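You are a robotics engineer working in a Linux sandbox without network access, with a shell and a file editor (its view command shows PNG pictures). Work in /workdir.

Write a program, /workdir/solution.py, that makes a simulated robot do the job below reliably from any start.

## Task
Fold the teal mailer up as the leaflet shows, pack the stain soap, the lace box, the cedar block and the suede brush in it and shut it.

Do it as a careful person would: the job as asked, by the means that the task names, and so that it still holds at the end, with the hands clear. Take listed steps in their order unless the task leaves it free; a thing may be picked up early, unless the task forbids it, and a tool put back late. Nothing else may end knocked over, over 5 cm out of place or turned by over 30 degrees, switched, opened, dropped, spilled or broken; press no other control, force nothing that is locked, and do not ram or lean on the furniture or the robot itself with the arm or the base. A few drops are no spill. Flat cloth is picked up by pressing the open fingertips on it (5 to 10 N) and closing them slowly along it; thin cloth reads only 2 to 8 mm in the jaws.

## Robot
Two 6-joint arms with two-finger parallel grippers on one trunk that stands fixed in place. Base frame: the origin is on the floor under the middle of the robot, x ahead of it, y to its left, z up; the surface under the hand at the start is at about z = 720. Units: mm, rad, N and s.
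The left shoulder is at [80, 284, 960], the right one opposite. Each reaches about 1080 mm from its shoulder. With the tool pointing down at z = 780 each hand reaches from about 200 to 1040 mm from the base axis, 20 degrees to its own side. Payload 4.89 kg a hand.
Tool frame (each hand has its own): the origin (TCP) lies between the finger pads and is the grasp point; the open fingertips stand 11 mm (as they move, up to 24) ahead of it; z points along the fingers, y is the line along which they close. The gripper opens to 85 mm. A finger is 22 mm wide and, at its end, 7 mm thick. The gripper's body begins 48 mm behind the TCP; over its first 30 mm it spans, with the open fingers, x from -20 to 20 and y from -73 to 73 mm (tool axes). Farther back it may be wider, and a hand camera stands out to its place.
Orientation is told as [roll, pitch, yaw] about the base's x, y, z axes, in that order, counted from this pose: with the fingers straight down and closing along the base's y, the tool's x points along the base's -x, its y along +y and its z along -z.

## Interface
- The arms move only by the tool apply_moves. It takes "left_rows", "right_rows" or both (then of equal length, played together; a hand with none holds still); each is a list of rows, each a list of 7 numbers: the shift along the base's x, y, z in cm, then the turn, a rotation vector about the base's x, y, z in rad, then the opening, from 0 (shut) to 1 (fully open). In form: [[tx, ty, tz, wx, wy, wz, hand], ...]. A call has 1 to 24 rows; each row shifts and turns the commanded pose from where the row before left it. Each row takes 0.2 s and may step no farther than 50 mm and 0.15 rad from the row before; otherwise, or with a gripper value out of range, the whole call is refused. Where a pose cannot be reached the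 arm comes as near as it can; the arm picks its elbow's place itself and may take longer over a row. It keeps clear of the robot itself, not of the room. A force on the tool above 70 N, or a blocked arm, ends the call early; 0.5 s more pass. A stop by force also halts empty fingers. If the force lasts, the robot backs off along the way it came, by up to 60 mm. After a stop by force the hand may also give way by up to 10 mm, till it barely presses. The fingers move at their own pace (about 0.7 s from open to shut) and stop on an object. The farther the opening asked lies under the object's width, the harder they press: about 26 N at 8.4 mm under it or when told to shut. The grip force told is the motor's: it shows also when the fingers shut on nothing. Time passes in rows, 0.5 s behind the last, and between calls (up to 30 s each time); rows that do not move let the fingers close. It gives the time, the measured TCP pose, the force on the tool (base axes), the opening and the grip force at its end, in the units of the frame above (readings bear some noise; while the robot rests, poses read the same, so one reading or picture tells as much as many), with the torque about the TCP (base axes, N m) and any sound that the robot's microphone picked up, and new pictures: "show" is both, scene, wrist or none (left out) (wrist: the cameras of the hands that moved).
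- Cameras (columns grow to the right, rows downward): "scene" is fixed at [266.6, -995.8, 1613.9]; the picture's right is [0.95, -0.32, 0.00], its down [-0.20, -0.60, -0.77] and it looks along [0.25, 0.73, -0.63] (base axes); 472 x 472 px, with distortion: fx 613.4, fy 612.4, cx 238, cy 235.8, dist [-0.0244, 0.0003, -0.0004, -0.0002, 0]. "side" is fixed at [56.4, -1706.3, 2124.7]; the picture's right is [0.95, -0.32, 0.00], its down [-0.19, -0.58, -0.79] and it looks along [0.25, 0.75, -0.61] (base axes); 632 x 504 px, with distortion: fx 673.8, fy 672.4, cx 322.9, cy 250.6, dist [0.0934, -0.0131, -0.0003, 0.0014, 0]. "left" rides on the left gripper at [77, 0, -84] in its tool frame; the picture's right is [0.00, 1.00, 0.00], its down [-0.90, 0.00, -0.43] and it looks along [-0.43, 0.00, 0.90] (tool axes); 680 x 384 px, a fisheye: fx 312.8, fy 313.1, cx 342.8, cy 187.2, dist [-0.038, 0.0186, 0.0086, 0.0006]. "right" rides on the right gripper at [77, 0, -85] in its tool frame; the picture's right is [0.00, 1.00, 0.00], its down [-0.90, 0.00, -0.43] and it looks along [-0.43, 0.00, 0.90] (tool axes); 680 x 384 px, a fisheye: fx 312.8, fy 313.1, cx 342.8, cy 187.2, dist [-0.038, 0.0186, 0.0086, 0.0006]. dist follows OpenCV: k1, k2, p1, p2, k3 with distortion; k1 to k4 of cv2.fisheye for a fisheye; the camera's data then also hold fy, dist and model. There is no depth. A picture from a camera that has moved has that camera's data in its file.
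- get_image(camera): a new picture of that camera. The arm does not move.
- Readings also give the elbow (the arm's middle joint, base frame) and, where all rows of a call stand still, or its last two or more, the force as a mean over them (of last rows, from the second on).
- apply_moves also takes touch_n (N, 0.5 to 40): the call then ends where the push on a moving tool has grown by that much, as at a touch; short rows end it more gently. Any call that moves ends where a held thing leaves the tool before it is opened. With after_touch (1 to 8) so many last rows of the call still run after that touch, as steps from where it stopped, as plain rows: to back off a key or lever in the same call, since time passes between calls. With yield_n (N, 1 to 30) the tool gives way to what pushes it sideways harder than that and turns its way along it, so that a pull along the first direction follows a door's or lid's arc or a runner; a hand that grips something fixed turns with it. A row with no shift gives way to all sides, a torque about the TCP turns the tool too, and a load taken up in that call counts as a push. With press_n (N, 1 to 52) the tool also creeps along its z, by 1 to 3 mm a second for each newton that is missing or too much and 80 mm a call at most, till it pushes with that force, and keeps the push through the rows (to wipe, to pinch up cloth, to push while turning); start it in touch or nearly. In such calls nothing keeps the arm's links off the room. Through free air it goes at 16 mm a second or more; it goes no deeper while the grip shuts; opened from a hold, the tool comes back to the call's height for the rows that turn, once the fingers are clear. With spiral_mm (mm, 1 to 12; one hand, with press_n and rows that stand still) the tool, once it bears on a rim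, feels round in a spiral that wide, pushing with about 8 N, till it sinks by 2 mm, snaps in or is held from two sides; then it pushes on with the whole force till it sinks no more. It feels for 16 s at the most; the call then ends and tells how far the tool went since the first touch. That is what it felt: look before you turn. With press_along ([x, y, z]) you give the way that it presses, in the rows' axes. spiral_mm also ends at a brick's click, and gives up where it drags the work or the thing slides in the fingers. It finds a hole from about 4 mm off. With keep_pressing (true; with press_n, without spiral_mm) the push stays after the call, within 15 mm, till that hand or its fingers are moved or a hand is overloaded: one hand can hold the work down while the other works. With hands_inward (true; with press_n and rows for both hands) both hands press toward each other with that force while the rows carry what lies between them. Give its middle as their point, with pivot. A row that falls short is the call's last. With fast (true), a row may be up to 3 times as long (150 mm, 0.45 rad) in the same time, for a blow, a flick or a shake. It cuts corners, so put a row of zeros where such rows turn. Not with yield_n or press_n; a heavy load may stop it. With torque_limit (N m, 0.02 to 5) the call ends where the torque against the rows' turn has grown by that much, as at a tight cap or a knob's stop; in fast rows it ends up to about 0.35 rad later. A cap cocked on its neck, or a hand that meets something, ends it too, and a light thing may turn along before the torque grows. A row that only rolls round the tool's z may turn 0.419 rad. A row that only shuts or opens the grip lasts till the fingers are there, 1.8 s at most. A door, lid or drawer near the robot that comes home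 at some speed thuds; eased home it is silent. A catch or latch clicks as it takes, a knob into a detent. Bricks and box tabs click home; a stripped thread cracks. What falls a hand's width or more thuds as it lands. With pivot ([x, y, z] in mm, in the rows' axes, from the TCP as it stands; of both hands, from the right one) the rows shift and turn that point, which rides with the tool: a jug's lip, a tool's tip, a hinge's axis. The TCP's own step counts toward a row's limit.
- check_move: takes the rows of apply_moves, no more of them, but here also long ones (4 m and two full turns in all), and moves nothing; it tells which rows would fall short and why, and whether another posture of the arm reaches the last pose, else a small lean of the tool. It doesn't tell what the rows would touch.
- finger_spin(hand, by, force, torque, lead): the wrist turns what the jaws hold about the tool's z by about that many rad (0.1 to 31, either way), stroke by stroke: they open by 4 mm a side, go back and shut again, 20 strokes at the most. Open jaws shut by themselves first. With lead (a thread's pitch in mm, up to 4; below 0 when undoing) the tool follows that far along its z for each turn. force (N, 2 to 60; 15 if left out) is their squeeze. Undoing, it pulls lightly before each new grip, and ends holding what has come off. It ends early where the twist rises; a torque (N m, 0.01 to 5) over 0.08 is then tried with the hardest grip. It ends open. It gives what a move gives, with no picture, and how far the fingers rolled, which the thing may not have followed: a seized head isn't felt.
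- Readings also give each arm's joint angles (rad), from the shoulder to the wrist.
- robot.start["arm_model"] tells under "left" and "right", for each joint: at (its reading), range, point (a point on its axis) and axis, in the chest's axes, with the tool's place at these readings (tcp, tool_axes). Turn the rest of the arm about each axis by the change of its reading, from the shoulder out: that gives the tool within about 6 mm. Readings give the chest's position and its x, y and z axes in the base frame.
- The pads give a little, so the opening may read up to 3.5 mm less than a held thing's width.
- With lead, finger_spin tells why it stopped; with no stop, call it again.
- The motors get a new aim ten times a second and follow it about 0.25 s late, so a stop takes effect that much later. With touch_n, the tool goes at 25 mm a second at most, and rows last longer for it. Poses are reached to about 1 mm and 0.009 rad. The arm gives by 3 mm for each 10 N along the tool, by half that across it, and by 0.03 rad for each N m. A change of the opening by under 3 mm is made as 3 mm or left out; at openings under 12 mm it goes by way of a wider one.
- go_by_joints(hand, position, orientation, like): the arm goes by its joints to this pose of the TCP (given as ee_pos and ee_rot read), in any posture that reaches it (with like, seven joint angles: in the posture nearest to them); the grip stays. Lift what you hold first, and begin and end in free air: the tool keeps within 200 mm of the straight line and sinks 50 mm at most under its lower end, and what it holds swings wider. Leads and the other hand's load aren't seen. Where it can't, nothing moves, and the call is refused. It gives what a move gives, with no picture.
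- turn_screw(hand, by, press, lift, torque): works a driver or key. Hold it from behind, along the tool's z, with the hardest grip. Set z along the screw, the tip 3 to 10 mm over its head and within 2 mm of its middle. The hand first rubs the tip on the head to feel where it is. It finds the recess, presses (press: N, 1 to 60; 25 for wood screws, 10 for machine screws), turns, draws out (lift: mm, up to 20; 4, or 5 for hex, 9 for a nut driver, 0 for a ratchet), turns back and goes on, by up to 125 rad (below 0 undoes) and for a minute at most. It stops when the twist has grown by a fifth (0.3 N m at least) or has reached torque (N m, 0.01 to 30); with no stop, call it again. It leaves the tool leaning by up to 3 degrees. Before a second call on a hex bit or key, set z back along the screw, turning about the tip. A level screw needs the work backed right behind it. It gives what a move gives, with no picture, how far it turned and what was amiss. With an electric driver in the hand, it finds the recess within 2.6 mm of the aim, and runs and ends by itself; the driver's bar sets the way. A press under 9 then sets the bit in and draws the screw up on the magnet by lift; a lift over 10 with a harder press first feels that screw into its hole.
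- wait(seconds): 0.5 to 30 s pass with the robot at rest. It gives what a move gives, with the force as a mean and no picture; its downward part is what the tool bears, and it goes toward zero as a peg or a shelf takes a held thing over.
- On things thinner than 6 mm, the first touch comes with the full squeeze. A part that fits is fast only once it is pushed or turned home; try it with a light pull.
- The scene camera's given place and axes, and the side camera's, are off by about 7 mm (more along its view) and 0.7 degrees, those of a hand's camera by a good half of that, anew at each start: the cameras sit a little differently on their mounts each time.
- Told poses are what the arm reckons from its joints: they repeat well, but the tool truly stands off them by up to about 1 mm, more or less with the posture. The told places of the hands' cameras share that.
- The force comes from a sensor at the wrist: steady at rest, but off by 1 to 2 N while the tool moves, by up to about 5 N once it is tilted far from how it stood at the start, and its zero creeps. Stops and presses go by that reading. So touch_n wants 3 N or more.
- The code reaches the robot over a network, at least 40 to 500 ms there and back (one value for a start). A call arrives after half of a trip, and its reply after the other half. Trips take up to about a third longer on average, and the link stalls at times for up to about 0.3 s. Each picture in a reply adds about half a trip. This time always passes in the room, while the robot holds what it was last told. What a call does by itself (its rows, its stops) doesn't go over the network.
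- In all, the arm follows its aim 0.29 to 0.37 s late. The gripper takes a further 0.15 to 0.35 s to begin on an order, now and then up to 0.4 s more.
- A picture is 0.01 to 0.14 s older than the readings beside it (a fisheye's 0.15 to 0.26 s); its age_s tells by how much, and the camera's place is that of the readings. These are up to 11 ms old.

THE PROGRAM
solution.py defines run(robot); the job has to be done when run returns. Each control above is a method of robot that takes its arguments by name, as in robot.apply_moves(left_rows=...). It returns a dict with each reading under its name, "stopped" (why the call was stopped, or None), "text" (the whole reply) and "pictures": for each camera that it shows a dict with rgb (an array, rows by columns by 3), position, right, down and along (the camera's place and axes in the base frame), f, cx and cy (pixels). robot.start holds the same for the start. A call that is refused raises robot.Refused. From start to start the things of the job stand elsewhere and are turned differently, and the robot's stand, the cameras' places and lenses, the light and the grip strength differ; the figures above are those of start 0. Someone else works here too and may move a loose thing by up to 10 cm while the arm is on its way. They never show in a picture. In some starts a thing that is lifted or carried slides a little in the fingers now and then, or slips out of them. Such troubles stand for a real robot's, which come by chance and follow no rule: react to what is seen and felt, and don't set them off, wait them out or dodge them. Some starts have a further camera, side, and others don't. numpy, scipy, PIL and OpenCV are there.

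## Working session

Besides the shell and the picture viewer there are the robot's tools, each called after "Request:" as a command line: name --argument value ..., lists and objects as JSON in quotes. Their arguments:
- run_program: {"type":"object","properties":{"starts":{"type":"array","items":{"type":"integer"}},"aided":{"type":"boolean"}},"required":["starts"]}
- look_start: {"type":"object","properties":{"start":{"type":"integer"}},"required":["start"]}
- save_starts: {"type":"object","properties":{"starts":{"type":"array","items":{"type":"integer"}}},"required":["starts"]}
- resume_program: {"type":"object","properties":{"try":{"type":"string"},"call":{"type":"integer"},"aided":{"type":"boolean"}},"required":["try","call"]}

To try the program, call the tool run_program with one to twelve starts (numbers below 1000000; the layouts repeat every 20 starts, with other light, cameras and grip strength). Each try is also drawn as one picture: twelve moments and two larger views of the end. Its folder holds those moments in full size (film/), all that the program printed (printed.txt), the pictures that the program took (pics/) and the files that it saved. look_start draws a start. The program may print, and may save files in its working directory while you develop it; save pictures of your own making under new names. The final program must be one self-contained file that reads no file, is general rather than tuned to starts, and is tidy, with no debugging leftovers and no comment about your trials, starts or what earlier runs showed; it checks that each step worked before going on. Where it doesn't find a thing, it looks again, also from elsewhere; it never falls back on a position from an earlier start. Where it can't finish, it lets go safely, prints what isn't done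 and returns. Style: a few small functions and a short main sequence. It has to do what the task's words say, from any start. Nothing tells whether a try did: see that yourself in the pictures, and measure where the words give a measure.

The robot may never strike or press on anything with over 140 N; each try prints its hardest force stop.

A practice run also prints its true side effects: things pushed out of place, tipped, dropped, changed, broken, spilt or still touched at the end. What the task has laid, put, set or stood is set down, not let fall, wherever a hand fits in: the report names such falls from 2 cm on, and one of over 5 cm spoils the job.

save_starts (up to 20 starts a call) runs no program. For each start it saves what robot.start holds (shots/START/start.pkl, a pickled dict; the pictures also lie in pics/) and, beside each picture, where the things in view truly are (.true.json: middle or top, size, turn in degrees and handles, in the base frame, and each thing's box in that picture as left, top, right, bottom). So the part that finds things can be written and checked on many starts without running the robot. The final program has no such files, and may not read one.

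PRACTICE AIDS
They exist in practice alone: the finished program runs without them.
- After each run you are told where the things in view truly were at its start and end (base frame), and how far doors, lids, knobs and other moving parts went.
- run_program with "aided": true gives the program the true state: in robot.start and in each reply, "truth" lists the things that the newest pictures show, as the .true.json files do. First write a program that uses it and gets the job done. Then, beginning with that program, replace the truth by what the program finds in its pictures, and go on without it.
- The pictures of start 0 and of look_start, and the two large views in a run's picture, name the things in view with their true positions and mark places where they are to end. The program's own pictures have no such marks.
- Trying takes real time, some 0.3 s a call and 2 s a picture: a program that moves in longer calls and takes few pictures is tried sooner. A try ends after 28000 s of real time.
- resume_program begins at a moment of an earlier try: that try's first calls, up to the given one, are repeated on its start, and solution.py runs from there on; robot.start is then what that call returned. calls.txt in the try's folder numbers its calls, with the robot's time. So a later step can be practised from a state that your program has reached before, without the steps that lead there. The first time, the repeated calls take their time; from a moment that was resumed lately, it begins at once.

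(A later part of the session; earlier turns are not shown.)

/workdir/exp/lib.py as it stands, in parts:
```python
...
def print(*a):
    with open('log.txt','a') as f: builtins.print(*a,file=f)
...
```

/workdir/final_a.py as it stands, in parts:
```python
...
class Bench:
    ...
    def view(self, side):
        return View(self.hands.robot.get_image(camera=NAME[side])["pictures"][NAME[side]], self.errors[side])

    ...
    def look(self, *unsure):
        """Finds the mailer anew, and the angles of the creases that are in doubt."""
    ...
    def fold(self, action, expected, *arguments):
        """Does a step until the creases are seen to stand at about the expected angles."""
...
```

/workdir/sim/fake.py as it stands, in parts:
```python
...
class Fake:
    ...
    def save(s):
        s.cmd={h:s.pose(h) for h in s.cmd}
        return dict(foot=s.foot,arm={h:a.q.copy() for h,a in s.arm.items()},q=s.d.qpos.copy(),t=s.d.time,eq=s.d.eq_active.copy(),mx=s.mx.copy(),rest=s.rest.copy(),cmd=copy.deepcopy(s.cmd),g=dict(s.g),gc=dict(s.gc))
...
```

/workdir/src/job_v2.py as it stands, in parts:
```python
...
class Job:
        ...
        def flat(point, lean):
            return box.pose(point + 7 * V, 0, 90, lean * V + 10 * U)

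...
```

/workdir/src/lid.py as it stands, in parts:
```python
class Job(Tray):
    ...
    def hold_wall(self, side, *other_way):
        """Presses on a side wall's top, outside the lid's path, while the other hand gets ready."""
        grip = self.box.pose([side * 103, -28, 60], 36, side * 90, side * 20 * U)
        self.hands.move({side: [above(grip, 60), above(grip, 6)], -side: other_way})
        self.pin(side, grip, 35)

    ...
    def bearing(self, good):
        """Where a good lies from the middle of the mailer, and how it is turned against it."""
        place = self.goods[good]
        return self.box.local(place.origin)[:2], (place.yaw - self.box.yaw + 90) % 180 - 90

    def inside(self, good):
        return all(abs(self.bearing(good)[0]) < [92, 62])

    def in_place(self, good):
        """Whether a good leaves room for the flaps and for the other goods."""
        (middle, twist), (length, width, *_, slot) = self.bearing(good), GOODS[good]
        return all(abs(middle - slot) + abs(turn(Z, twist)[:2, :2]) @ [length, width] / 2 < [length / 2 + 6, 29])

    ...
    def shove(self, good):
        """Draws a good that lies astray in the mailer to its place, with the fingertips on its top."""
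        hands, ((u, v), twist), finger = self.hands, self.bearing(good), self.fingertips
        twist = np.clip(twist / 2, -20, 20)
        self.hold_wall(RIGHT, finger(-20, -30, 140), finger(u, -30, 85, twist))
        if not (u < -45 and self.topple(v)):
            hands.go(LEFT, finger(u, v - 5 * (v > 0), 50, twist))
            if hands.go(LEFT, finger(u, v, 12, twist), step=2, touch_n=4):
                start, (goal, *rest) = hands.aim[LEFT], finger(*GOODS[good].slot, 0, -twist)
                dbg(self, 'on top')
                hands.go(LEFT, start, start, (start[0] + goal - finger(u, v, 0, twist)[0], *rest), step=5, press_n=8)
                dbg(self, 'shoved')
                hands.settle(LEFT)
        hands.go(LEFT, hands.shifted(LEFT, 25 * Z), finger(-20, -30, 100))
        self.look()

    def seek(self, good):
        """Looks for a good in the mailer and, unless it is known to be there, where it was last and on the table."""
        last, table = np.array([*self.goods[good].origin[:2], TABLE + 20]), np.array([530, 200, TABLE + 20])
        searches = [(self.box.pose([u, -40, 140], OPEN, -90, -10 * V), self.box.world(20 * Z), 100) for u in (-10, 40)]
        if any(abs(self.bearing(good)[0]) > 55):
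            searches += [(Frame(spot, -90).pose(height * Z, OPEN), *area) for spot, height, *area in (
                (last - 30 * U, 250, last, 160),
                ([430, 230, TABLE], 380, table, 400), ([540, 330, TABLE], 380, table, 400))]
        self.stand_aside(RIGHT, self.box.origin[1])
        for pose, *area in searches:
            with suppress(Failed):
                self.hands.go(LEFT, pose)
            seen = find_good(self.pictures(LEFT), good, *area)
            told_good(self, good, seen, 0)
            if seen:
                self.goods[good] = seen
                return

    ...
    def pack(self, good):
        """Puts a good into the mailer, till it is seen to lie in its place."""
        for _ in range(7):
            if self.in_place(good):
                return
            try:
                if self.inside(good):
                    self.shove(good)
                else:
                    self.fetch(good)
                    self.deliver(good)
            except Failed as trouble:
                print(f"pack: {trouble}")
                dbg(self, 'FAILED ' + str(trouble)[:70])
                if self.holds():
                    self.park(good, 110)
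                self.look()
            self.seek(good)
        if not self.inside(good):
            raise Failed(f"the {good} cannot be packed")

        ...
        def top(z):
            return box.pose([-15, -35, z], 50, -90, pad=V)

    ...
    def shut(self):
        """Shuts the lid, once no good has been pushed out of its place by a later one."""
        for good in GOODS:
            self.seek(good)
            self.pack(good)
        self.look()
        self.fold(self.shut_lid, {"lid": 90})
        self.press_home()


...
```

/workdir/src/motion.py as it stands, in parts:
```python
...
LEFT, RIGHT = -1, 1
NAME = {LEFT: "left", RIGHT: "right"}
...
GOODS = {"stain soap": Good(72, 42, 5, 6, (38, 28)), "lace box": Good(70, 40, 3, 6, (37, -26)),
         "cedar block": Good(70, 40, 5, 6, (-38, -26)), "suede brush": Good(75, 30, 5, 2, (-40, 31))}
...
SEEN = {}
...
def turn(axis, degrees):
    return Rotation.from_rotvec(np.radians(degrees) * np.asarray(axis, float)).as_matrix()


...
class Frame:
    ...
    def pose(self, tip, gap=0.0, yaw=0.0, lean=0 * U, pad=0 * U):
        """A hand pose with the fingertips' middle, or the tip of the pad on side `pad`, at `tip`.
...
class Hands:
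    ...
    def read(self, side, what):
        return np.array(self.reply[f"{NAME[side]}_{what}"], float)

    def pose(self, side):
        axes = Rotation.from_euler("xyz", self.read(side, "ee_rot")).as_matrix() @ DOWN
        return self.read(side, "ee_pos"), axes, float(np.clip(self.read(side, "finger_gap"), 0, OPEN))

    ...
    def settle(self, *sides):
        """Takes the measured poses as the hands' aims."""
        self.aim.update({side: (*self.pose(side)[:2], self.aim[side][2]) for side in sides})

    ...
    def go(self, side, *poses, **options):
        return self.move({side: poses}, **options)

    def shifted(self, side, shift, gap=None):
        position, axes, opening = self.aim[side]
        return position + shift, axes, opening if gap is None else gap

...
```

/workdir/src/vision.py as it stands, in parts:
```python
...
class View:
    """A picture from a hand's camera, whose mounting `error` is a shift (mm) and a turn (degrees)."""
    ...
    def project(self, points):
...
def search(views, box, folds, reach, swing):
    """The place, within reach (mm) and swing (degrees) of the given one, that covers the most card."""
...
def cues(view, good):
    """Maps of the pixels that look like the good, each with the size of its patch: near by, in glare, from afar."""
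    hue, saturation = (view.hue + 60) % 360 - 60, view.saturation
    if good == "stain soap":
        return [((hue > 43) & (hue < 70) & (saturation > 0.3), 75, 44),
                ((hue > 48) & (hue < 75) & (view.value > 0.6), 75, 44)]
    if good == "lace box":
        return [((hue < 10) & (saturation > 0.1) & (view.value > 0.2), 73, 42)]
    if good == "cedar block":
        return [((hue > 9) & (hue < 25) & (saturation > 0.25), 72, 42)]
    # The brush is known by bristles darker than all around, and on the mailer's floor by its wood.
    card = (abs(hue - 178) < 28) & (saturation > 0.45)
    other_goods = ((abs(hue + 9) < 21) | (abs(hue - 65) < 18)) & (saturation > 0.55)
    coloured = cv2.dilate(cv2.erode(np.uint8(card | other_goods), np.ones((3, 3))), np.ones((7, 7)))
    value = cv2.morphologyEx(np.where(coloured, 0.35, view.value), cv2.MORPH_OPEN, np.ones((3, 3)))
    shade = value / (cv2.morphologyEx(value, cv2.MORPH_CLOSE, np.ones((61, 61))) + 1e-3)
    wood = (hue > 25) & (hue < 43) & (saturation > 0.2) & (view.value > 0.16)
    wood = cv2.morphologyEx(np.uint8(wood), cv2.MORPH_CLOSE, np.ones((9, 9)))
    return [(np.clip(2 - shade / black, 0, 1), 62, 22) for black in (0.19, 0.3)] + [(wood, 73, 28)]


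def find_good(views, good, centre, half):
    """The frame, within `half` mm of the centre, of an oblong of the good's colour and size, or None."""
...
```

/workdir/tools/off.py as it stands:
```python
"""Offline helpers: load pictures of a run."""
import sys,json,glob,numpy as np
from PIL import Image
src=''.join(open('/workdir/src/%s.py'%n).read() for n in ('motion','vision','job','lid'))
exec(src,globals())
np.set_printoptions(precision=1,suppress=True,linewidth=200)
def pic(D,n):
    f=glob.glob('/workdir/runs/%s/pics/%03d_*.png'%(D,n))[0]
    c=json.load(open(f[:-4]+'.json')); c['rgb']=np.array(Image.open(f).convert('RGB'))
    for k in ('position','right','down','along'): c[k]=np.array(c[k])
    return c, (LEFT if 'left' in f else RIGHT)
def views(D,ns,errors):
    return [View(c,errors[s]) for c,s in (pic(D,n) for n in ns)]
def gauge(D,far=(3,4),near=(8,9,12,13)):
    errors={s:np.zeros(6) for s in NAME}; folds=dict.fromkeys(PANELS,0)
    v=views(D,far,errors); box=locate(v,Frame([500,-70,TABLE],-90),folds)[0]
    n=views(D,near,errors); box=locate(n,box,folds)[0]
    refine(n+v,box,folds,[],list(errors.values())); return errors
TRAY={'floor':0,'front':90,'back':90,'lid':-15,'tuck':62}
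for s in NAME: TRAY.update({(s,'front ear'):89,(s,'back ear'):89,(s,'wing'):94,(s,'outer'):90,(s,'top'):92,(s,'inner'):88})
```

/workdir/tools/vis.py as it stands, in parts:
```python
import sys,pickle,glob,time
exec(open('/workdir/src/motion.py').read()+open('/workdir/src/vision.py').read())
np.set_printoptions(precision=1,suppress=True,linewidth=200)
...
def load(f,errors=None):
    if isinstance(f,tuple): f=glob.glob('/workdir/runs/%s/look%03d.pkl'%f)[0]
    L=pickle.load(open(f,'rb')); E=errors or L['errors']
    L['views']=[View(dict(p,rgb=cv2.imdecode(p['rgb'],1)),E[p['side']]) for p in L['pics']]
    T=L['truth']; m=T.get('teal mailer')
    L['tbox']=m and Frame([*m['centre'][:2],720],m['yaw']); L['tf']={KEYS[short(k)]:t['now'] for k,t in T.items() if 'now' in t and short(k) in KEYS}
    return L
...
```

```bash
cd /workdir; cp final_a.py solution.py; grep -c Dropper solution.py; for s in 120 121 123 124; do G='DROP|h=0|FAILED|STOP|stands|drawn|on top|shoved|feel|surface' W=105 ./lg 059 $s | awk '/DROP/{p=1} p||/^==/' | sed 's/|r .*//' ; done
```

```text
0
== 059_start120
DROP stain soap row 6
 FAILED the stain soap slipped out of the fingers t=567 |l [38 18 62] F[1 0 0] g45 
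 stain#18 h=0 sc 83 at [-51 -38] -1 err [0 -1] -1 z732
 on top t=598 |l [-51 -38 23] F[1 0 1] g0 
 shoved t=603 |l [38 26 23] F[-1 -1 5] g0 
 stain#20 h=0 sc 89 at [34 27] 17 err [-1.3 -1.3] -1 z732
 on top t=632 |l [35 26 23] F[1 1 3] g0 
 shoved t=634 |l [38 27 23] F[-1 -1 5] g0 
 stain#22 h=0 sc 87 at [35 29] 17 err [-0.7 -1.2] -1 z732
 on top t=663 |l [35 26 24] F[0 0 1] g0 
 shoved t=665 |l [38 28 22] F[0 -4 8] g0 
 stain#24 h=0 sc 88 at [36 29] 17 err [-1.3 -2.1] -1 z732
 on top t=695 |l [36 26 23] F[1 2 3] g0 
 shoved t=697 |l [38 26 23] F[0 -2 7] g0 
 stain#26 h=0 sc 87 at [36 29] 17 err [-1 -2] -1 z732
 on top t=726 |l [36 27 23] F[0 0 2] g0 
 shoved t=727 |l [38 27 22] F[0 -2 6] g0 
 stain#28 h=0 sc 87 at [36 29] 17 err [-1.5 -2 ] -1 z732
 on top t=757 |l [35 27 24] F[1 1 1] g0 
 shoved t=759 |l [37 27 22] F[-1 -1 5] g0 
 stain#30 h=0 sc 84 at [37 29] 17 err [-0.7 -2.9] 0 z732
 surface 728.8 tilt 0 span 40 t=790 |l [-380 -41 9] F[1 1 1] g62 
DROP lace box row 4
 FAILED the lace box slipped out of the fingers t=801 |l [37 -26 59] F[0 0 0] g46 
 lace #35 h=0 NOT SEEN [515.0, -74.0, 754.0]
 lace #36 h=0 NOT SEEN [515.0, -74.0, 754.0]
 lace #37 h=0 sc 76 at [-125 -29] 33 err [8.2 -6.8] 15 z754
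 surface 719.7 tilt 0 span 40 t=842 |l [-140 -35 0] F[0 1 2] g62 
 lace #42 h=0 sc 80 at [31 -26] -0 err [-0.2 0.1] 0 z731
 on top t=880 |l [31 -26 21] F[1 0 2] g0 
 shoved t=881 |l [36 -26 21] F[-3 0 8] g0 
 lace #44 h=0 sc 82 at [34 -26] -1 err [-0.8 -0.8] 0 z731
 surface 728.9 tilt 0 span 40 t=912 |l [-364 49 9] F[1 1 1] g62 
DROP cedar block row 5
 FAILED the cedar block slipped out of the fingers t=923 |l [-38 -25 58] F[0 0 0] g43 
 cedar#49 h=0 NOT SEEN [516.0, -97.0, 789.0]
 cedar#50 h=0 NOT SEEN [516.0, -97.0, 789.0]
 cedar#51 h=0 NOT SEEN [516.0, -97.0, 789.0]
 cedar#52 h=0 NOT SEEN [516.0, -97.0, 789.0]
 cedar#53 h=0 NOT SEEN [516.0, -97.0, 789.0]
 FAILED the cedar block is not where it was t=959 |l [-177 -42 149] F[1 1 1] g62 
 cedar#56 h=0 NOT SEEN [516.0, -97.0, 789.0]
 cedar#57 h=0 NOT SEEN [516.0, -97.0, 789.0]
 cedar#58 h=0 NOT SEEN [516.0, -97.0, 789.0]
 cedar#59 h=0 NOT SEEN [516.0, -97.0, 789.0]
 cedar#60 h=0 NOT SEEN [516.0, -97.0, 789.0]
 FAILED the cedar block is not where it was t=994 |l [-176 -43 149] F[1 0 1] g62 
 cedar#63 h=0 NOT SEEN [516.0, -97.0, 789.0]
 cedar#64 h=0 NOT SEEN [516.0, -97.0, 789.0]
 cedar#65 h=0 NOT SEEN [516.0, -97.0, 789.0]
 cedar#66 h=0 NOT SEEN [516.0, -97.0, 789.0]
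 cedar#67 h=0 NOT SEEN [516.0, -97.0, 789.0]
 FAILED the cedar block is not where it was t=1027 |l [-177 -43 149] F[0 0 0] g62 
 cedar#70 h=0 NOT SEEN [516.0, -97.0, 789.0]
 cedar#71 h=0 NOT SEEN [516.0, -97.0, 789.0]
 cedar#72 h=0 NOT SEEN [516.0, -97.0, 789.0]
 cedar#73 h=0 NOT SEEN [516.0, -97.0, 789.0]
 cedar#74 h=0 NOT SEEN [516.0, -97.0, 789.0]
 FAILED the cedar block is not where it was t=1062 |l [-176 -43 148] F[1 0 0] g62 
 cedar#77 h=0 NOT SEEN [516.0, -97.0, 789.0]
 cedar#78 h=0 NOT SEEN [516.0, -97.0, 789.0]
 cedar#79 h=0 NOT SEEN [516.0, -97.0, 789.0]
 cedar#80 h=0 NOT SEEN [516.0, -97.0, 789.0]
 cedar#81 h=0 NOT SEEN [516.0, -97.0, 789.0]
 FAILED the cedar block is not where it was t=1096 |l [-176 -43 148] F[1 0 1] g62 
 cedar#84 h=0 NOT SEEN [516.0, -97.0, 789.0]
 cedar#85 h=0 NOT SEEN [516.0, -97.0, 789.0]
 cedar#86 h=0 NOT SEEN [516.0, -97.0, 789.0]
 cedar#87 h=0 NOT SEEN [516.0, -97.0, 789.0]
 cedar#88 h=0 NOT SEEN [516.0, -97.0, 789.0]
 FAILED the cedar block is not where it was t=1127 |l [-175 -43 147] F[1 1 0] g62 
 cedar#91 h=0 NOT SEEN [516.0, -97.0, 789.0]
 cedar#92 h=0 NOT SEEN [516.0, -97.0, 789.0]
 cedar#93 h=0 NOT SEEN [516.0, -97.0, 789.0]
 cedar#94 h=0 NOT SEEN [516.0, -97.0, 789.0]
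 cedar#95 h=0 NOT SEEN [516.0, -97.0, 789.0]
Stopped: the cedar block cannot be packed. Not done: pack the cedar block, pack the suede brush, shut the lid.
== 059_start121
DROP stain soap row 5
 FAILED the stain soap slipped out of the fingers t=571 |l [38 17 62] F[-1 0 -1] g46 
 stain#18 h=0 NOT SEEN [451.0, -74.0, 790.0]
 stain#19 h=0 NOT SEEN [451.0, -74.0, 790.0]
 stain#20 h=0 sc 40 at [-63 -11] -10 err [25.7 -23.2] -4 z790
 stands t=606 |l [-69 -12 80] F[-1 0 0] g0 
 drawn t=607 |l [-57 -13 75] F[-1 1 0] g0 
 stain#22 h=0 NOT SEEN [448.0, -74.0, 790.0]
 stain#23 h=0 NOT SEEN [448.0, -74.0, 790.0]
 stain#24 h=0 sc 57 at [-83 -22] -11 err [17.8 -2.5] -4 z790
 stands t=646 |l [-68 -22 80] F[0 0 -1] g0 
 drawn t=647 |l [-56 -23 76] F[-1 1 1] g0 
 stain#26 h=0 NOT SEEN [442.0, -79.0, 789.0]
 stain#27 h=0 sc 36 at [-47 -38] 88 err [7 -33.2] -85 z789
 stands t=676 |l [-70 -39 81] F[0 1 0] g0 
 drawn t=678 |l [-58 -38 80] F[-2 2 3] g0 
 drawn t=679 |l [-46 -40 79] F[-2 2 3] g0 
 drawn t=681 |l [-34 -40 77] F[-1 1 2] g0 
 drawn t=683 |l [-22 -41 73] F[0 2 1] g0 
 stain#29 h=0 sc 90 at [-43 -22] 4 err [0.6 -2 ] 1 z732
 on top t=713 |l [-43 -23 23] F[-1 1 1] g0 
 shoved t=718 |l [37 26 24] F[-3 0 3] g0 
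 stain#31 h=0 sc 72 at [34 29] 13 err [0.5 -1.7] -1 z732
 on top t=748 |l [34 26 25] F[0 0 0] g0 
 shoved t=749 |l [39 27 24] F[-3 -2 6] g0 
 stain#33 h=0 sc 75 at [35 30] 13 err [0.1 -1.6] -1 z732
 on top t=780 |l [34 27 25] F[-1 1 0] g0 
 shoved t=781 |l [38 26 24] F[-3 -2 6] g0 
 stain#35 h=0 sc 71 at [35 30] 13 err [0 -2.1] -1 z732
 surface 729.3 tilt 0 span 40 t=818 |l [-432 -29 9] F[-1 0 0] g62 
DROP lace box row 5
 FAILED the lace box slipped out of the fingers t=831 |l [37 -25 58] F[0 0 -1] g45 
 lace #40 h=0 sc 89 at [-19 -25] 6 err [0.4 -2.2] -1 z731
 on top t=860 |l [-19 -26 22] F[1 0 0] g0 
 shoved t=864 |l [37 -27 22] F[-3 1 6] g0 
 lace #42 h=0 sc 88 at [35 -27] 0 err [1.4 -2.1] -1 z731
 surface 729.3 tilt 0 span 40 t=897 |l [-501 -64 9] F[0 0 0] g63 
DROP cedar block row 5
 FAILED the cedar block slipped out of the fingers t=910 |l [-39 -25 58] F[-1 0 0] g43 
 cedar#47 h=0 sc 76 at [-14 -29] 2 err [1.8 -5.6] -1 z743
 on top t=938 |l [-15 -29 37] F[-1 1 0] g0 
 shoved t=940 |l [-39 -28 28] F[0 1 -1] g0 
 cedar#49 h=0 sc 83 at [-41 -28] -0 err [0.8 -2.9] -1 z731
 surface 729.3 tilt 0 span 30 t=977 |l [-553 -140 9] F[-1 0 0] g52 
DROP suede brush row 5
 FAILED the suede brush slipped out of the fingers t=990 |l [-38 24 56] F[-1 0 0] g33 
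 suede#54 h=0 sc 37 at [-70 -31] -16 err [2.9 -9.7] -16 z776
 stands t=1016 |l [-67 -30 70] F[1 1 0] g0 
 drawn t=1018 |l [-55 -32 62] F[-1 0 -1] g0 
 suede#56 h=0 sc 38 at [-72 -32] -31 err [2.5 -8.2] -31 z776
 stands t=1047 |l [-69 -31 72] F[0 0 -1] g0 
 drawn t=1049 |l [-56 -34 63] F[-1 0 -1] g0 
 suede#58 h=0 sc 37 at [-68 -30] -13 err [3.9 -12 ] -13 z776
 stands t=1077 |l [-69 -31 73] F[2 1 0] g0 
 drawn t=1079 |l [-57 -32 65] F[-1 0 -1] g0 
 suede#60 h=0 sc 37 at [-68 -32] -13 err [2.9 -11.6] -13 z775
 stands t=1106 |l [-68 -32 73] F[0 0 -1] g0 
 drawn t=1108 |l [-56 -34 65] F[0 1 -1] g0 
 suede#62 h=0 sc 39 at [-67 -33] -13 err [2.2 -12.2] -13 z775
 stands t=1135 |l [-69 -33 73] F[0 0 -1] g0 
 drawn t=1137 |l [-56 -35 64] F[0 0 -1] g0 
 suede#64 h=0 sc 41 at [-68 -32] -10 err [3.4 -11.3] -10 z775
 stands t=1165 |l [-68 -32 73] F[0 0 -1] g0 
 drawn t=1167 |l [-56 -33 66] F[0 0 -1] g0 
 suede#66 h=0 sc 41 at [-67 -32] -13 err [3.5 -10.6] -13 z775
 stain#67 h=0 sc 68 at [37 30] 14 err [0.4 -2.4] 1 z732
 on top t=1203 |l [37 27 25] F[-1 -1 -2] g0 
 shoved t=1204 |l [38 27 24] F[-1 -2 5] g0 
 stain#69 h=0 sc 65 at [38 31] 11 err [0.2 -2.4] -2 z732
 on top t=1234 |l [38 28 25] F[-1 0 -1] g0 
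 shoved t=1236 |l [39 28 24] F[0 -1 6] g0 
 stain#71 h=0 sc 65 at [37 30] 11 err [0.9 -1.3] -2 z732
 on top t=1267 |l [37 29 25] F[-1 -2 2] g0 
 shoved t=1268 |l [38 28 24] F[-1 -1 8] g0 
 stain#73 h=0 sc 72 at [37 30] 14 err [0.2 -1.5] 1 z732
 on top t=1298 |l [37 28 25] F[0 -1 -1] g0 
 shoved t=1300 |l [38 28 24] F[0 -1 6] g0 
 stain#75 h=0 sc 67 at [38 31] 11 err [0.5 -2 ] -2 z732
 on top t=1332 |l [37 29 25] F[0 0 -2] g0 
 shoved t=1334 |l [39 28 24] F[0 -1 6] g0 
 stain#77 h=0 sc 68 at [37 30] 13 err [0.1 -1.2] 1 z732
 on top t=1366 |l [37 27 25] F[-1 0 -1] g0 
 shoved t=1367 |l [38 26 24] F[-2 -2 6] g0 
 stain#79 h=0 sc 66 at [38 31] 11 err [-0.3 -2.1] -2 z732
 on top t=1400 |l [37 28 25] F[-1 0 -1] g0 
 shoved t=1402 |l [39 27 24] F[0 -1 6] g0 
 stain#81 h=0 sc 66 at [38 31] 11 err [-0.9 -1.9] -2 z732
 lace #82 h=0 sc 87 at [40 -25] 2 err [0.7 -1.1] 1 z731
 cedar#83 h=0 sc 55 at [-41 -27] -4 err [0.9 -2.1] -5 z731
 suede#84 h=0 sc 45 at [-65 -32] -10 err [3.7 -11.4] -10 z774
 stands t=1442 |l [-69 -32 73] F[2 -1 0] g0 
 drawn t=1444 |l [-57 -33 66] F[0 0 -1] g0 
 suede#86 h=0 sc 45 at [-66 -31] -11 err [3.4 -10.2] -10 z774
 stands t=1471 |l [-69 -32 74] F[0 -1 -2] g0 
 drawn t=1473 |l [-56 -34 65] F[0 0 -1] g0 
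 suede#88 h=0 sc 43 at [-67 -32] -17 err [2.8 -8.8] -16 z774
 stands t=1500 |l [-69 -34 73] F[0 0 -1] g0 
 drawn t=1502 |l [-57 -34 67] F[0 0 -1] g0 
 suede#90 h=0 sc 46 at [-64 -32] -11 err [3.1 -9.5] -10 z773
 stands t=1529 |l [-69 -33 74] F[1 0 -2] g0 
 drawn t=1531 |l [-56 -34 67] F[0 0 -1] g0 
 suede#92 h=0 sc 49 at [-63 -31] -7 err [4 -9.9] -7 z773
 stands t=1558 |l [-69 -31 74] F[0 0 -1] g0 
 drawn t=1560 |l [-56 -32 66] F[0 0 -1] g0 
 suede#94 h=0 sc 51 at [-63 -31] -7 err [4.5 -9.3] -7 z772
 stands t=1587 |l [-69 -32 74] F[0 0 -1] g0 
 drawn t=1588 |l [-57 -32 67] F[0 0 -1] g0 
 suede#96 h=0 sc 51 at [-64 -32] -10 err [3.4 -8.6] -10 z772
 stands t=1615 |l [-68 -33 73] F[0 0 -1] g0 
 drawn t=1617 |l [-56 -34 66] F[0 0 -1] g0 
 suede#98 h=0 sc 51 at [-61 -32] -8 err [3.2 -11.3] -7 z772
 STOP t=1661 stopped in row 21 (left hand): the force on the tool passed its limit at 70 N (the reading
 FAILED stopped in row 21 (left hand): the force on the tool passed its limit t=1661 |l [-11 -54 104] F[0
 STOP t=1689 stopped in row 16 (left hand): the force on the tool passed its limit at 73 N (the reading
 FAILED stopped in row 16 (left hand): the force on the tool passed its limit t=1689 |l [-12 -54 99] F[0 
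 STOP t=1715 stopped in row 24 (left hand): the force on the tool passed its limit at 76 N (the reading
 FAILED stopped in row 24 (left hand): the force on the tool passed its limit t=1715 |l [-11 -54 99] F[-3
 FAILED a place is out of reach t=1726 |l [-97 55 302] F[0 0 -2] g85 
 FAILED a place is out of reach t=1734 |l [-108 56 301] F[0 0 -3] g85 
 FAILED a place is out of reach t=1741 |l [-109 56 301] F[0 0 -2] g85 
 FAILED a place is out of reach t=1748 |l [-109 57 301] F[0 0 -2] g85 
Stopped: the step 'shut lid' does not work. Not done: shut the lid.
== 059_start123
DROP stain soap row 5
 FAILED the stain soap slipped out of the fingers t=663 |l [38 18 61] F[0 0 2] g46 
 stain#32 h=0 sc 89 at [-15 -39] 2 err [0.5 -1.1] 2 z732
 on top t=689 |l [-15 -39 22] F[0 1 0] g0 
 shoved t=693 |l [37 27 24] F[0 -1 2] g0 
 stain#34 h=0 sc 93 at [30 19] 2 err [-0.8 -1.6] 2 z732
 on top t=724 |l [31 17 23] F[0 -1 1] g0 
 shoved t=726 |l [38 27 23] F[-1 -3 5] g0 
 stain#36 h=0 sc 81 at [38 28] -1 err [-0.4 -2.2] 1 z732
 surface 729.0 tilt 0 span 40 t=758 |l [-456 -114 9] F[0 1 1] g61 
DROP lace box row 4
 FAILED the lace box slipped out of the fingers t=771 |l [37 -24 57] F[0 1 1] g45 
 lace #41 h=0 NOT SEEN [449.0, 84.0, 728.0]
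 lace #42 h=0 NOT SEEN [449.0, 84.0, 728.0]
 lace #43 h=0 sc 87 at [-174 -39] -0 err [-1.1 0.4] 2 z728
 surface 719.9 tilt 0 span 40 t=808 |l [-174 -38 0] F[0 -1 2] g62 
 lace #47 h=0 sc 87 at [38 -26] -0 err [0.8 -0.6] -2 z731
 surface 728.7 tilt 0 span 40 t=848 |l [-536 -91 9] F[1 1 1] g62 
DROP cedar block row 6
 FAILED the cedar block slipped out of the fingers t=863 |l [-39 -24 59] F[0 0 0] g44 
 cedar#52 h=0 sc 89 at [-23 -27] 1 err [0.7 -3.9] -2 z741
 on top t=887 |l [-24 -27 32] F[0 0 1] g0 
 shoved t=888 |l [-38 -27 28] F[0 -1 0] g0 
 cedar#54 h=0 sc 86 at [-31 -27] 1 err [1.1 -1.8] 0 z731
 on top t=917 |l [-32 -26 22] F[1 0 0] g0 
 shoved t=918 |l [-36 -27 21] F[4 0 7] g0 
 cedar#56 h=0 sc 86 at [-35 -27] 1 err [1.2 -2.8] 0 z731
 surface 728.9 tilt 0 span 30 t=949 |l [-609 -111 9] F[1 1 1] g52 
DROP suede brush row 5
 FAILED the suede brush slipped out of the fingers t=962 |l [-40 23 55] F[0 -1 2] g33 
 suede#61 h=0 NOT SEEN [412.0, 77.0, 728.0]
 suede#62 h=0 NOT SEEN [412.0, 77.0, 728.0]
 suede#63 h=0 NOT SEEN [412.0, 77.0, 728.0]
 suede#64 h=0 NOT SEEN [412.0, 77.0, 728.0]
 suede#65 h=0 NOT SEEN [412.0, 77.0, 728.0]
 FAILED the suede brush is not where it was t=996 |l [-174 -41 149] F[0 0 1] g52 
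 suede#68 h=0 NOT SEEN [412.0, 77.0, 728.0]
 suede#69 h=0 NOT SEEN [412.0, 77.0, 728.0]
 suede#70 h=0 NOT SEEN [412.0, 77.0, 728.0]
 suede#71 h=0 NOT SEEN [412.0, 77.0, 728.0]
 suede#72 h=0 NOT SEEN [412.0, 77.0, 728.0]
 FAILED the suede brush is not where it was t=1026 |l [-175 -40 148] F[0 0 1] g52 
 suede#75 h=0 NOT SEEN [412.0, 77.0, 728.0]
 suede#76 h=0 NOT SEEN [412.0, 77.0, 728.0]
 suede#77 h=0 NOT SEEN [412.0, 77.0, 728.0]
 suede#78 h=0 NOT SEEN [412.0, 77.0, 728.0]
 suede#79 h=0 NOT SEEN [412.0, 77.0, 728.0]
 FAILED the suede brush is not where it was t=1056 |l [-174 -40 148] F[1 0 1] g52 
 suede#82 h=0 NOT SEEN [412.0, 77.0, 728.0]
 suede#83 h=0 NOT SEEN [412.0, 77.0, 728.0]
 suede#84 h=0 NOT SEEN [412.0, 77.0, 728.0]
 suede#85 h=0 NOT SEEN [412.0, 77.0, 728.0]
 suede#86 h=0 NOT SEEN [412.0, 77.0, 728.0]
 FAILED the suede brush is not where it was t=1086 |l [-174 -40 148] F[0 0 1] g52 
 suede#89 h=0 NOT SEEN [412.0, 77.0, 728.0]
 suede#90 h=0 NOT SEEN [412.0, 77.0, 728.0]
 suede#91 h=0 NOT SEEN [412.0, 77.0, 728.0]
 suede#92 h=0 NOT SEEN [412.0, 77.0, 728.0]
 suede#93 h=0 NOT SEEN [412.0, 77.0, 728.0]
 FAILED the suede brush is not where it was t=1117 |l [-174 -40 146] F[1 1 1] g52 
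 suede#96 h=0 NOT SEEN [412.0, 77.0, 728.0]
 suede#97 h=0 NOT SEEN [412.0, 77.0, 728.0]
 suede#98 h=0 NOT SEEN [412.0, 77.0, 728.0]
 suede#99 h=0 NOT SEEN [412.0, 77.0, 728.0]
 suede#100 h=0 NOT SEEN [412.0, 77.0, 728.0]
 FAILED the suede brush is not where it was t=1146 |l [-173 -39 145] F[0 0 0] g52 
 suede#103 h=0 NOT SEEN [412.0, 77.0, 728.0]
 suede#104 h=0 NOT SEEN [412.0, 77.0, 728.0]
 suede#105 h=0 NOT SEEN [412.0, 77.0, 728.0]
 suede#106 h=0 NOT SEEN [412.0, 77.0, 728.0]
 suede#107 h=0 NOT SEEN [412.0, 77.0, 728.0]
Stopped: the suede brush cannot be packed. Not done: pack the suede brush, shut the lid.
== 059_start124
DROP stain soap row 4
 FAILED the stain soap slipped out of the fingers t=597 |l [38 18 61] F[0 0 0] g45 
 stain#18 h=0 NOT SEEN [510.0, -50.0, 790.0]
 stain#19 h=0 NOT SEEN [510.0, -50.0, 790.0]
 stain#20 h=0 NOT SEEN [510.0, -50.0, 790.0]
 stain#21 h=0 sc 63 at [-53 -13] 0 err [22 -42] 1 z790
 stands t=634 |l [-69 -14 78] F[0 0 0] g0 
 drawn t=636 |l [-56 -13 69] F[-1 0 0] g0 
 stain#23 h=0 sc 46 at [-57 -28] -21 err [3.3 -2.9] -19 z756
 stands t=662 |l [-70 -28 71] F[0 -1 1] g0 
 drawn t=663 |l [-58 -29 67] F[0 0 0] g0 
 stain#25 h=0 sc 87 at [-48 -30] 1 err [1.1 -2.8] 0 z732
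 on top t=696 |l [-47 -31 23] F[0 0 1] g0 
 shoved t=702 |l [37 26 24] F[-4 -1 4] g0 
 stain#27 h=0 sc 94 at [32 25] 10 err [-1.1 -2.5] 0 z732
 on top t=729 |l [32 22 24] F[0 0 0] g0 
 shoved t=730 |l [38 26 24] F[-3 -2 6] g0 
 stain#29 h=0 sc 93 at [34 28] 10 err [-0.2 -1 ] 0 z732
 on top t=761 |l [34 26 24] F[0 1 2] g0 
 shoved t=762 |l [37 26 23] F[-4 -2 6] g0 
 stain#31 h=0 sc 92 at [36 29] 9 err [-0.7 -2 ] 1 z732
 surface 729.3 tilt 0 span 40 t=794 |l [-424 84 9] F[0 -1 1] g62 
DROP lace box row 4
 FAILED the lace box slipped out of the fingers t=807 |l [36 -25 59] F[0 0 1] g46 
 lace #36 h=0 NOT SEEN [512.0, -27.0, 755.0]
 lace #37 h=0 NOT SEEN [512.0, -27.0, 755.0]
 lace #38 h=0 sc 35 at [-120 -33] 89 err [6.6 -0.8] -89 z755
 surface 776.7 tilt 0 span 70 t=842 |l [-98 -30 57] F[-1 -1 2] g85 
 FAILED there is no room for the fingers beside the lace box t=842 |l [-98 -30 57] F[-1 -1 2] g85 
 lace #43 h=0 NOT SEEN [512.0, -27.0, 755.0]
 lace #44 h=0 NOT SEEN [512.0, -27.0, 755.0]
 lace #45 h=0 NOT SEEN [512.0, -27.0, 755.0]
 lace #46 h=0 sc 46 at [-104 -29] 65 err [8.5 -20.5] 67 z755
 FAILED the lace box does not lie still t=886 |l [-138 -11 46] F[0 0 0] g62 
 lace #53 h=0 NOT SEEN [511.0, -23.0, 755.0]
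 lace #54 h=0 NOT SEEN [511.0, -23.0, 755.0]
 lace #55 h=0 NOT SEEN [511.0, -23.0, 755.0]
 lace #56 h=0 sc 46 at [-88 -32] 61 err [8 -20.1] 61 z755
 on top t=931 |l [-88 -32 25] F[-1 -1 1] g0 
 shoved t=938 |l [39 -29 5] F[-3 0 7] g0 
 lace #58 h=0 NOT SEEN [512.0, -10.0, 755.0]
 lace #59 h=0 NOT SEEN [512.0, -10.0, 755.0]
 lace #60 h=0 sc 35 at [-107 -40] -87 err [7 -6.1] -88 z755
 FAILED the lace box does not lie still t=980 |l [-126 -21 46] F[0 0 0] g61 
 lace #67 h=0 NOT SEEN [512.0, -6.0, 755.0]
 lace #68 h=0 NOT SEEN [512.0, -6.0, 755.0]
 lace #69 h=0 NOT SEEN [512.0, -6.0, 755.0]
 lace #70 h=0 sc 42 at [-89 -37] 80 err [9.4 -19.4] 79 z755
 on top t=1028 |l [-89 -37 25] F[0 -1 1] g0 
 shoved t=1035 |l [39 -29 5] F[-3 -1 6] g0 
 lace #72 h=0 NOT SEEN [518.0, 53.0, 728.0]
 lace #73 h=0 NOT SEEN [518.0, 53.0, 728.0]
 lace #74 h=0 sc 84 at [-155 -53] 0 err [0.2 -3.7] -1 z728
 surface 741.5 tilt 0 span 70 t=1074 |l [-157 -55 21] F[-1 0 1] g85 
 FAILED there is no room for the fingers beside the lace box t=1074 |l [-157 -55 21] F[-1 0 1] g85 
 lace #79 h=0 NOT SEEN [518.0, 53.0, 728.0]
 lace #80 h=0 NOT SEEN [518.0, 53.0, 728.0]
 lace #81 h=0 sc 86 at [-158 -53] -0 err [-0.6 -1.6] -1 z728
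Stopped: the lace box cannot be packed. Not done: pack the lace box, pack the cedar block, pack the suede brush, shut the lid.
```

```bash
cd /workdir; cat > /tmp/t3.py <<'E'
import pickle,glob,cv2,numpy as np
from PIL import Image
out=[]
for D,n in (('059_start123',63),('059_start123',61),('059_start124',36),('059_start120',49)):
    L=pickle.load(open('/workdir/runs/%s/look%03d.pkl'%(D,n),'rb'))
    out.append(cv2.imdecode(L['pics'][0]['rgb'],1)[:300,90:590])
Image.fromarray(np.vstack([np.hstack(out[:2]),np.hstack(out[2:])])).save('/tmp/a.png')
E
python3 /tmp/t3.py; cat runs/05[569]_*/log.txt | grep -o '[LR]LW=[0-9]*/[0-9]*' | awk -F'[=/]' '$3>0{printf "%s ", $2-$3}'; echo; G='DROP|suede.*h=0|feel|on top' W=75 ./lg 059 126 | tail -12 | sed 's/|r .*//'; grep -h feel runs/059_*/log.txt | cut -c1-40
```

```text
-6 -5 -2 -3 -4 -4 -3 -2 -3 -3 -3 0 -4 -4 -4 -4 1 -2 -2 -4 -2 -4 -3 -3 -2 -1 -4 -4 -4 -3 -3 -3 -2 -4 -4 -4 19 19 19 19 19 19 19 19 -2 -5 10 18 18 18 18 18 18 18 18 18 18 18 18 18 18 18 18 18 18 18 18 18 18 18 18 18 18 18 18 18 18 18 18 18 18 18 18 18 18 -4 -4 -2 -4 10 13 15 15 15 15 18 18 -1 -5 -4 -2 16 16 16 16 16 16 16 16 16 16 16 16 16 16 16 16 5 -3 -4 11 12 12 12 12 12 12 12 12 12 12 12 12 12 12 12 13 13 13 13 13 5 -7 -3 0 
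 on top t=1514 |l [-32 20 38] F[-1 1 1] g0 
 suede#86 h=0 sc 66 at [-32 26] -16 err [5.1 -2 ] 8 z745
 on top t=1552 |l [-32 23 37] F[-1 0 2] g0 
 suede#88 h=0 sc 69 at [-33 25] -22 err [3.6 -2.1] 3 z745
 on top t=1588 |l [-33 22 37] F[0 0 2] g0 
 suede#90 h=0 sc 67 at [-34 27] -25 err [4.1 -2.2] 1 z744
 on top t=1625 |l [-34 23 37] F[-1 0 0] g0 
 suede#92 h=0 sc 71 at [-35 27] -25 err [3.9 -1.4] 2 z744
 feel 76.8 t=1718 |l [0 -42 77] F[0 1 2] g0 
 feel 76.5 t=1728 |l [0 -42 76] F[0 1 2] g0 
 feel 73.0 t=1741 |l [0 -42 73] F[0 0 1] g0 
Stopped: something keeps the lid from going home. Not done: shut the lid.
  feel 76.8  t=1718 |l [  0 -42  77] F[0
  feel 76.5  t=1728 |l [  0 -42  76] F[0
  feel 73.0  t=1741 |l [  0 -42  73] F[0
  feel 57.3  t=1559 |l [  0 -42  57] F[-
  feel 74.1  t=2354 |l [  0 -42  74] F[-
  feel 72.5  t=2365 |l [  0 -42  72] F[0
  feel 56.5  t=2384 |l [  0 -41  56] F[-
  feel 57.0  t=1059 |l [  0 -43  57] F[1
```

View /tmp/a.png

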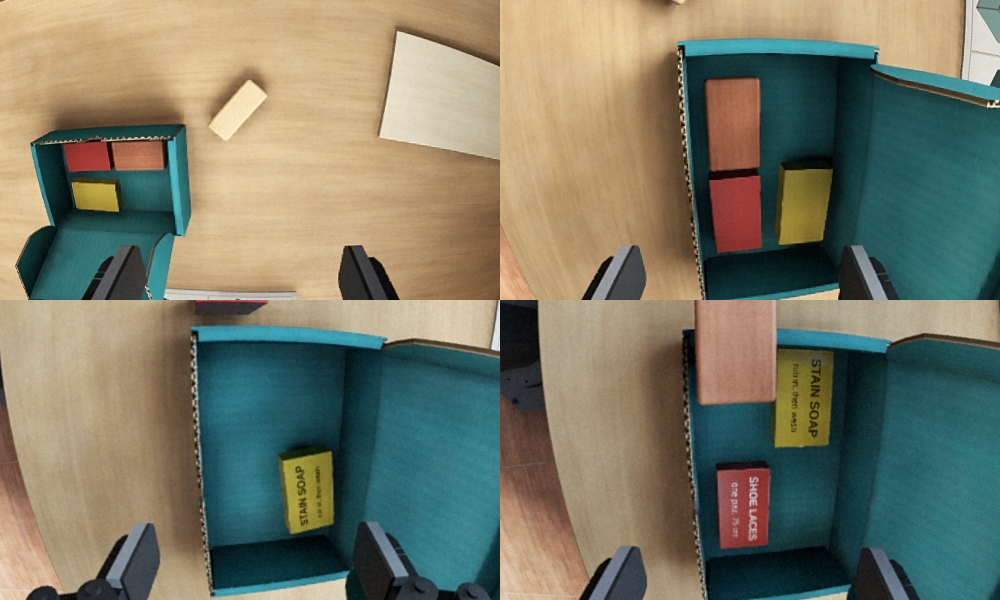

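```bash
cd /workdir; for f in runs/05[569]_*/log.txt; do python3 - $f <<'E'
import sys,re
L=open(sys.argv[1]).read().split('\n')
for i,l in enumerate(L):
    m=re.search(r'[LR]LW=(\d+)/(\d+)',l)
    if m and abs(int(m[1])-int(m[2]))>8:
        print(sys.argv[1][5:17],m[0],' || '.join(re.sub(r'\s+',' ',x).split('|r')[0].split(' F[')[0][:48] for x in L[i-4:i])); break
E
done
cat > /tmp/t4.py <<'E'
exec(open('/workdir/tools/off.py').read())
import pickle
L=pickle.load(open('/workdir/runs/059_start123/look063.pkl','rb')); p=L['pics'][0]
v=View(dict(p,rgb=cv2.imdecode(p['rgb'],1)),L['errors'][p['side']])
c=np.array([412,77,737.])
for n,d in (('brush',(0,0)),('table',(-60,0)),('table',(0,70)),('board',(-20,290))):
    x,y=v.project(c+[*d,0]).astype(int); print(n,[round(float(a[y-2:y+3,x-2:x+3].mean()),2) for a in (v.hue,v.saturation,v.value)])
E
python3 /tmp/t4.py
```

```text
059_start120 LLW=94/75  lace #42 h=0 sc 80 at [ 31 -26] -0 err [-0.2 0. ||  on top t=880 |l [ 31 -26 21] ||  shoved t=881 |l [ 36 -26 21] ||  STOP t=884 stopped in row 4 (right hand): the h
059_start121 LLW=94/84  stain#19 h=0 NOT SEEN [451.0, -74.0, 790.0] ||  stain#20 h=0 sc 40 at [-63 -11] -10 err [ 25.7  ||  stands t=606 |l [-69 -12 80] ||  drawn t=607 |l [-57 -13 75]
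059_start124 LLW=94/84  stain#21 h=0 sc 63 at [-53 -13] 0 err [ 22. -42 ||  stands t=634 |l [-69 -14 78] ||  drawn t=636 |l [-56 -13 69] ||  STOP t=639 stopped in row 4 (right hand): the h
059_start128 LLW=94/78  suede#50 h=0 sc 83 at [-45 19] -61 err [-0.1 -5 ||  on top t=972 |l [-45 16 34] ||  shoved t=974 |l [-40 28 33] ||  STOP t=978 stopped in row 4 (right hand): the h
059_start129 LLW=94/83 look#90 t=1500 n=129 at [ 513 -161] -98 err [-0. ||  suede#91 h=0 sc 60 at [-51 -32] -4 err [ 3. -11 ||  stands t=1527 |l [-67 -33 74] ||  drawn t=1529 |l [-54 -34 67]
brush [35.3, 0.32, 0.8]
table [32.89, 0.41, 0.7]
table [32.44, 0.42, 0.69]
board [36.48, 0.26, 0.66]
```

```bash
cd /workdir; python3 - <<'E'
p='/workdir/src/lid.py'; s=open(p).read()
def rep(a,b):
    global s
    assert s.count(a)==1,a
    s=s.replace(a,b)
a=s.index('    def in_place(self, good):'); b=s.index('    def seek(self, good):')
s=s[:a]+'''    def by_wall(self, good):
        return all(abs(self.bearing(good)[0] + [113, 0]) < [67, 90])

    def spot(self, good):
        """The place nearest to its slot where a good, turned as it is, leaves room for the lid's flaps."""
        length, width, *_, slot = GOODS[good]
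        extent = abs(turn(Z, self.bearing(good)[1])[:2, :2]) @ [length, width] / 2
        return np.clip(slot, extent - [76, 46], [76, 59] - extent)

    def in_place(self, good):
        return all(abs(self.bearing(good)[0] - self.spot(good)) < [6.5, 9])

    def clear_wall(self):
        """Wipes over the left wall, outwards and inwards, so that a good that lies or leans on it falls flat."""
        hands, self.hindered = self.hands, False

        def fingers(u, z):
            return self.box.pose([u, -32, z], 20, -90)

        self.hold_wall(RIGHT, fingers(-200, 170), fingers(-93, 130))
        for (u, z), *stroke in ((-93, 64), (-120, 63), (-165, 48)), ((-155, 64), (-75, 64), (-15, 52)):
            hands.go(LEFT, fingers(u, 105))
            if not hands.go(LEFT, fingers(u, z), step=4, touch_n=4):
                hands.go(LEFT, *[fingers(*key) for key in stroke], step=5, touch_n=12)
            dbg(self, 'wiped')
            hands.go(LEFT, hands.shifted(LEFT, 55 * Z))
        self.look()

    def shove(self, good):
        """Draws a good that lies astray in the mailer to its place, with the fingertips on its top."""
        hands, (u, v) = self.hands, self.bearing(good)[0]

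        def finger(u, v, z):
            return self.box.pose([u, v, z], 0, -90, np.interp(v, (-30, 27), (10, -20)) * V - 6 * U)

        self.hold_wall(RIGHT, finger(-20, -30, 140), finger(u, -30, 85), finger(u, v - 5 * (v > 0), 50))
        if hands.go(LEFT, finger(u, v, 12), step=2, touch_n=4):
            start, (goal, *rest) = hands.aim[LEFT], finger(*self.spot(good), 0)
            dbg(self, 'on top')
            hands.go(LEFT, start, start, (start[0] + goal - finger(u, v, 0)[0], *rest), step=5, press_n=8)
            dbg(self, 'shoved')
            hands.settle(LEFT)
        hands.go(LEFT, hands.shifted(LEFT, 25 * Z), finger(-20, -30, 100))
        self.look()

'''+s[b:]
rep('''        for _ in range(7):
            if self.in_place(good):
                return
            try:
                if self.inside(good):''','''        clearing = False
        for _ in range(10):
            if self.in_place(good):
                return
            clearing = self.by_wall(good) and not clearing
            try:
                if clearing:
                    self.clear_wall()
                elif self.inside(good):''')
rep('''        """Shuts the lid, once no good has been pushed out of its place by a later one."""
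''','''        """Puts right any good or wing that the packing has disturbed, and shuts the lid."""
''')
rep('''        self.look()
        self.fold(self.shut_lid, {"lid": 90})''','''        self.look((LEFT, "wing"), (RIGHT, "wing"))
        for side in NAME:
            if self.folds[side, "wing"] < 85:
                self.fold(self.wing, {(side, "wing"): 94}, side)
        self.fold(self.shut_lid, {"lid": 90})''')
open(p,'w').write(s)
p='/workdir/src/vision.py'; s=open(p).read()
rep('''    # The brush is known by bristles darker than all around, and on the mailer's floor by its wood.
''','''    # The brush is known by bristles darker than all around, on the mailer's floor by its wood,
    # and upside down by a back that is paler than the table.
''')
rep('''    return [(np.clip(2 - shade / black, 0, 1), 62, 22) for black in (0.19, 0.3)] + [(wood, 73, 28)]''',
'''    pale = 2.5 * np.log(np.clip(view.value * (1 - saturation), 0.28, 0.7))
    return [(np.clip(2 - shade / black, 0, 1), 62, 22) for black in (0.19, 0.3)] + [(wood, 73, 28), (pale, 73, 28)]''')
open(p,'w').write(s)
E
cat > /tmp/t5.py <<'E'
exec(open('/workdir/tools/off.py').read())
import pickle,os
from multiprocessing import Pool
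cv2.setNumThreads(1)
_c=cues
def one(f):
    global cues
    L=pickle.load(open(f,'rb'))
    if L['tag']=='survey': centre,half=np.array([560,300,746.]),400
    elif L['tag']=='good' and L['good']=='suede brush': centre,half=L['centre'],L['half']
    else: return
    t=L['truth'].get('suede brush')
    if L['tag']=='survey' and t: centre,half=np.array([t['centre'][0]+60,t['centre'][1]-40,746.]),240
    vs=[View(dict(p,rgb=cv2.imdecode(p['rgb'],1)),L['errors'][p['side']]) for p in L['pics']]
    cues=lambda v,g:_c(v,g)[3:]
    r=find_good(vs,'suede brush',centre,half)
    err=np.linalg.norm((r.origin-t['centre'])[:2]) if r and t else -1
    return f[14:],L['tag'],SEEN['suede brush'],err
fs=sorted(glob.glob('/workdir/runs/05[2569]_*/look*.pkl'))
with Pool(4) as p: R=[r for r in p.map(one,fs) if r]
print(len(R),'pictures; pale cue alone:')
print('right',[(r[0][:12],int(r[2])) for r in R if 0<=r[3]<8][:30])
print('wrong',[(r[0],r[1],int(r[2]),int(r[3])) for r in R if r[2]>35 and not 0<=r[3]<8][:30])
print('below threshold, highest', sorted(int(r[2]) for r in R if r[2]<=35)[-12:])
E
time python3 /tmp/t5.py
```

```text
249 pictures; pale cue alone:
right [('059_start123', 80), ('059_start123', 71), ('059_start123', 78), ('059_start123', 94), ('059_start123', 78), ('059_start123', 72), ('059_start123', 78), ('059_start123', 90), ('059_start123', 79), ('059_start123', 74), ('059_start123', 91), ('059_start123', 78), ('059_start123', 74), ('059_start123', 76), ('059_start123', 93), ('059_start123', 77), ('059_start123', 72), ('059_start123', 75), ('059_start123', 88), ('059_start123', 74), ('059_start123', 71), ('059_start123', 77), ('059_start123', 88), ('059_start123', 76), ('059_start123', 77)]
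wrong [('052_start38/look000.pkl', 'survey', 50, 58), ('052_start38/look027.pkl', 'good', 65, 36), ('052_start38/look028.pkl', 'good', 58, 32), ('052_start38/look029.pkl', 'good', 56, 24), ('052_start47/look000.pkl', 'survey', 57, 214), ('052_start47/look026.pkl', 'good', 47, 31), ('052_start47/look027.pkl', 'good', 67, 41), ('052_start47/look028.pkl', 'good', 67, 40), ('052_start56/look000.pkl', 'survey', 59, 43), ('052_start56/look026.pkl', 'good', 66, 36), ('052_start56/look027.pkl', 'good', 68, 34), ('052_start56/look028.pkl', 'good', 54, 31), ('052_start66/look000.pkl', 'survey', 64, 179), ('052_start66/look026.pkl', 'good', 60, 36), ('052_start66/look027.pkl', 'good', 75, 46), ('052_start66/look028.pkl', 'good', 78, 46), ('052_start70/look000.pkl', 'survey', 57, 114), ('052_start73/look000.pkl', 'survey', 60, 42), ('052_start73/look027.pkl', 'good', 64, 33), ('052_start73/look028.pkl', 'good', 61, 33), ('052_start73/look029.pkl', 'good', 51, 26), ('055_start70/look000.pkl', 'survey', 57, 114), ('055_start82/look000.pkl', 'survey', 63, 186), ('055_start82/look026.pkl', 'good', 37, 48), ('055_start82/look027.pkl', 'good', 62, 37), ('055_start82/look028.pkl', 'good', 76, 47), ('055_start85/look000.pkl', 'survey', 66, 43), ('055_start85/look027.pkl', 'good', 63, 42), ('055_start85/look028.pkl', 'good', 69, 38), ('055_start85/look029.pkl', 'good', 51, 35)]
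below threshold, highest [18, 19, 19, 19, 19, 20, 20, 21, 21, 22, 22, 31]
real	0m29.364s
user	0m55.637s
sys	0m1.441s
```

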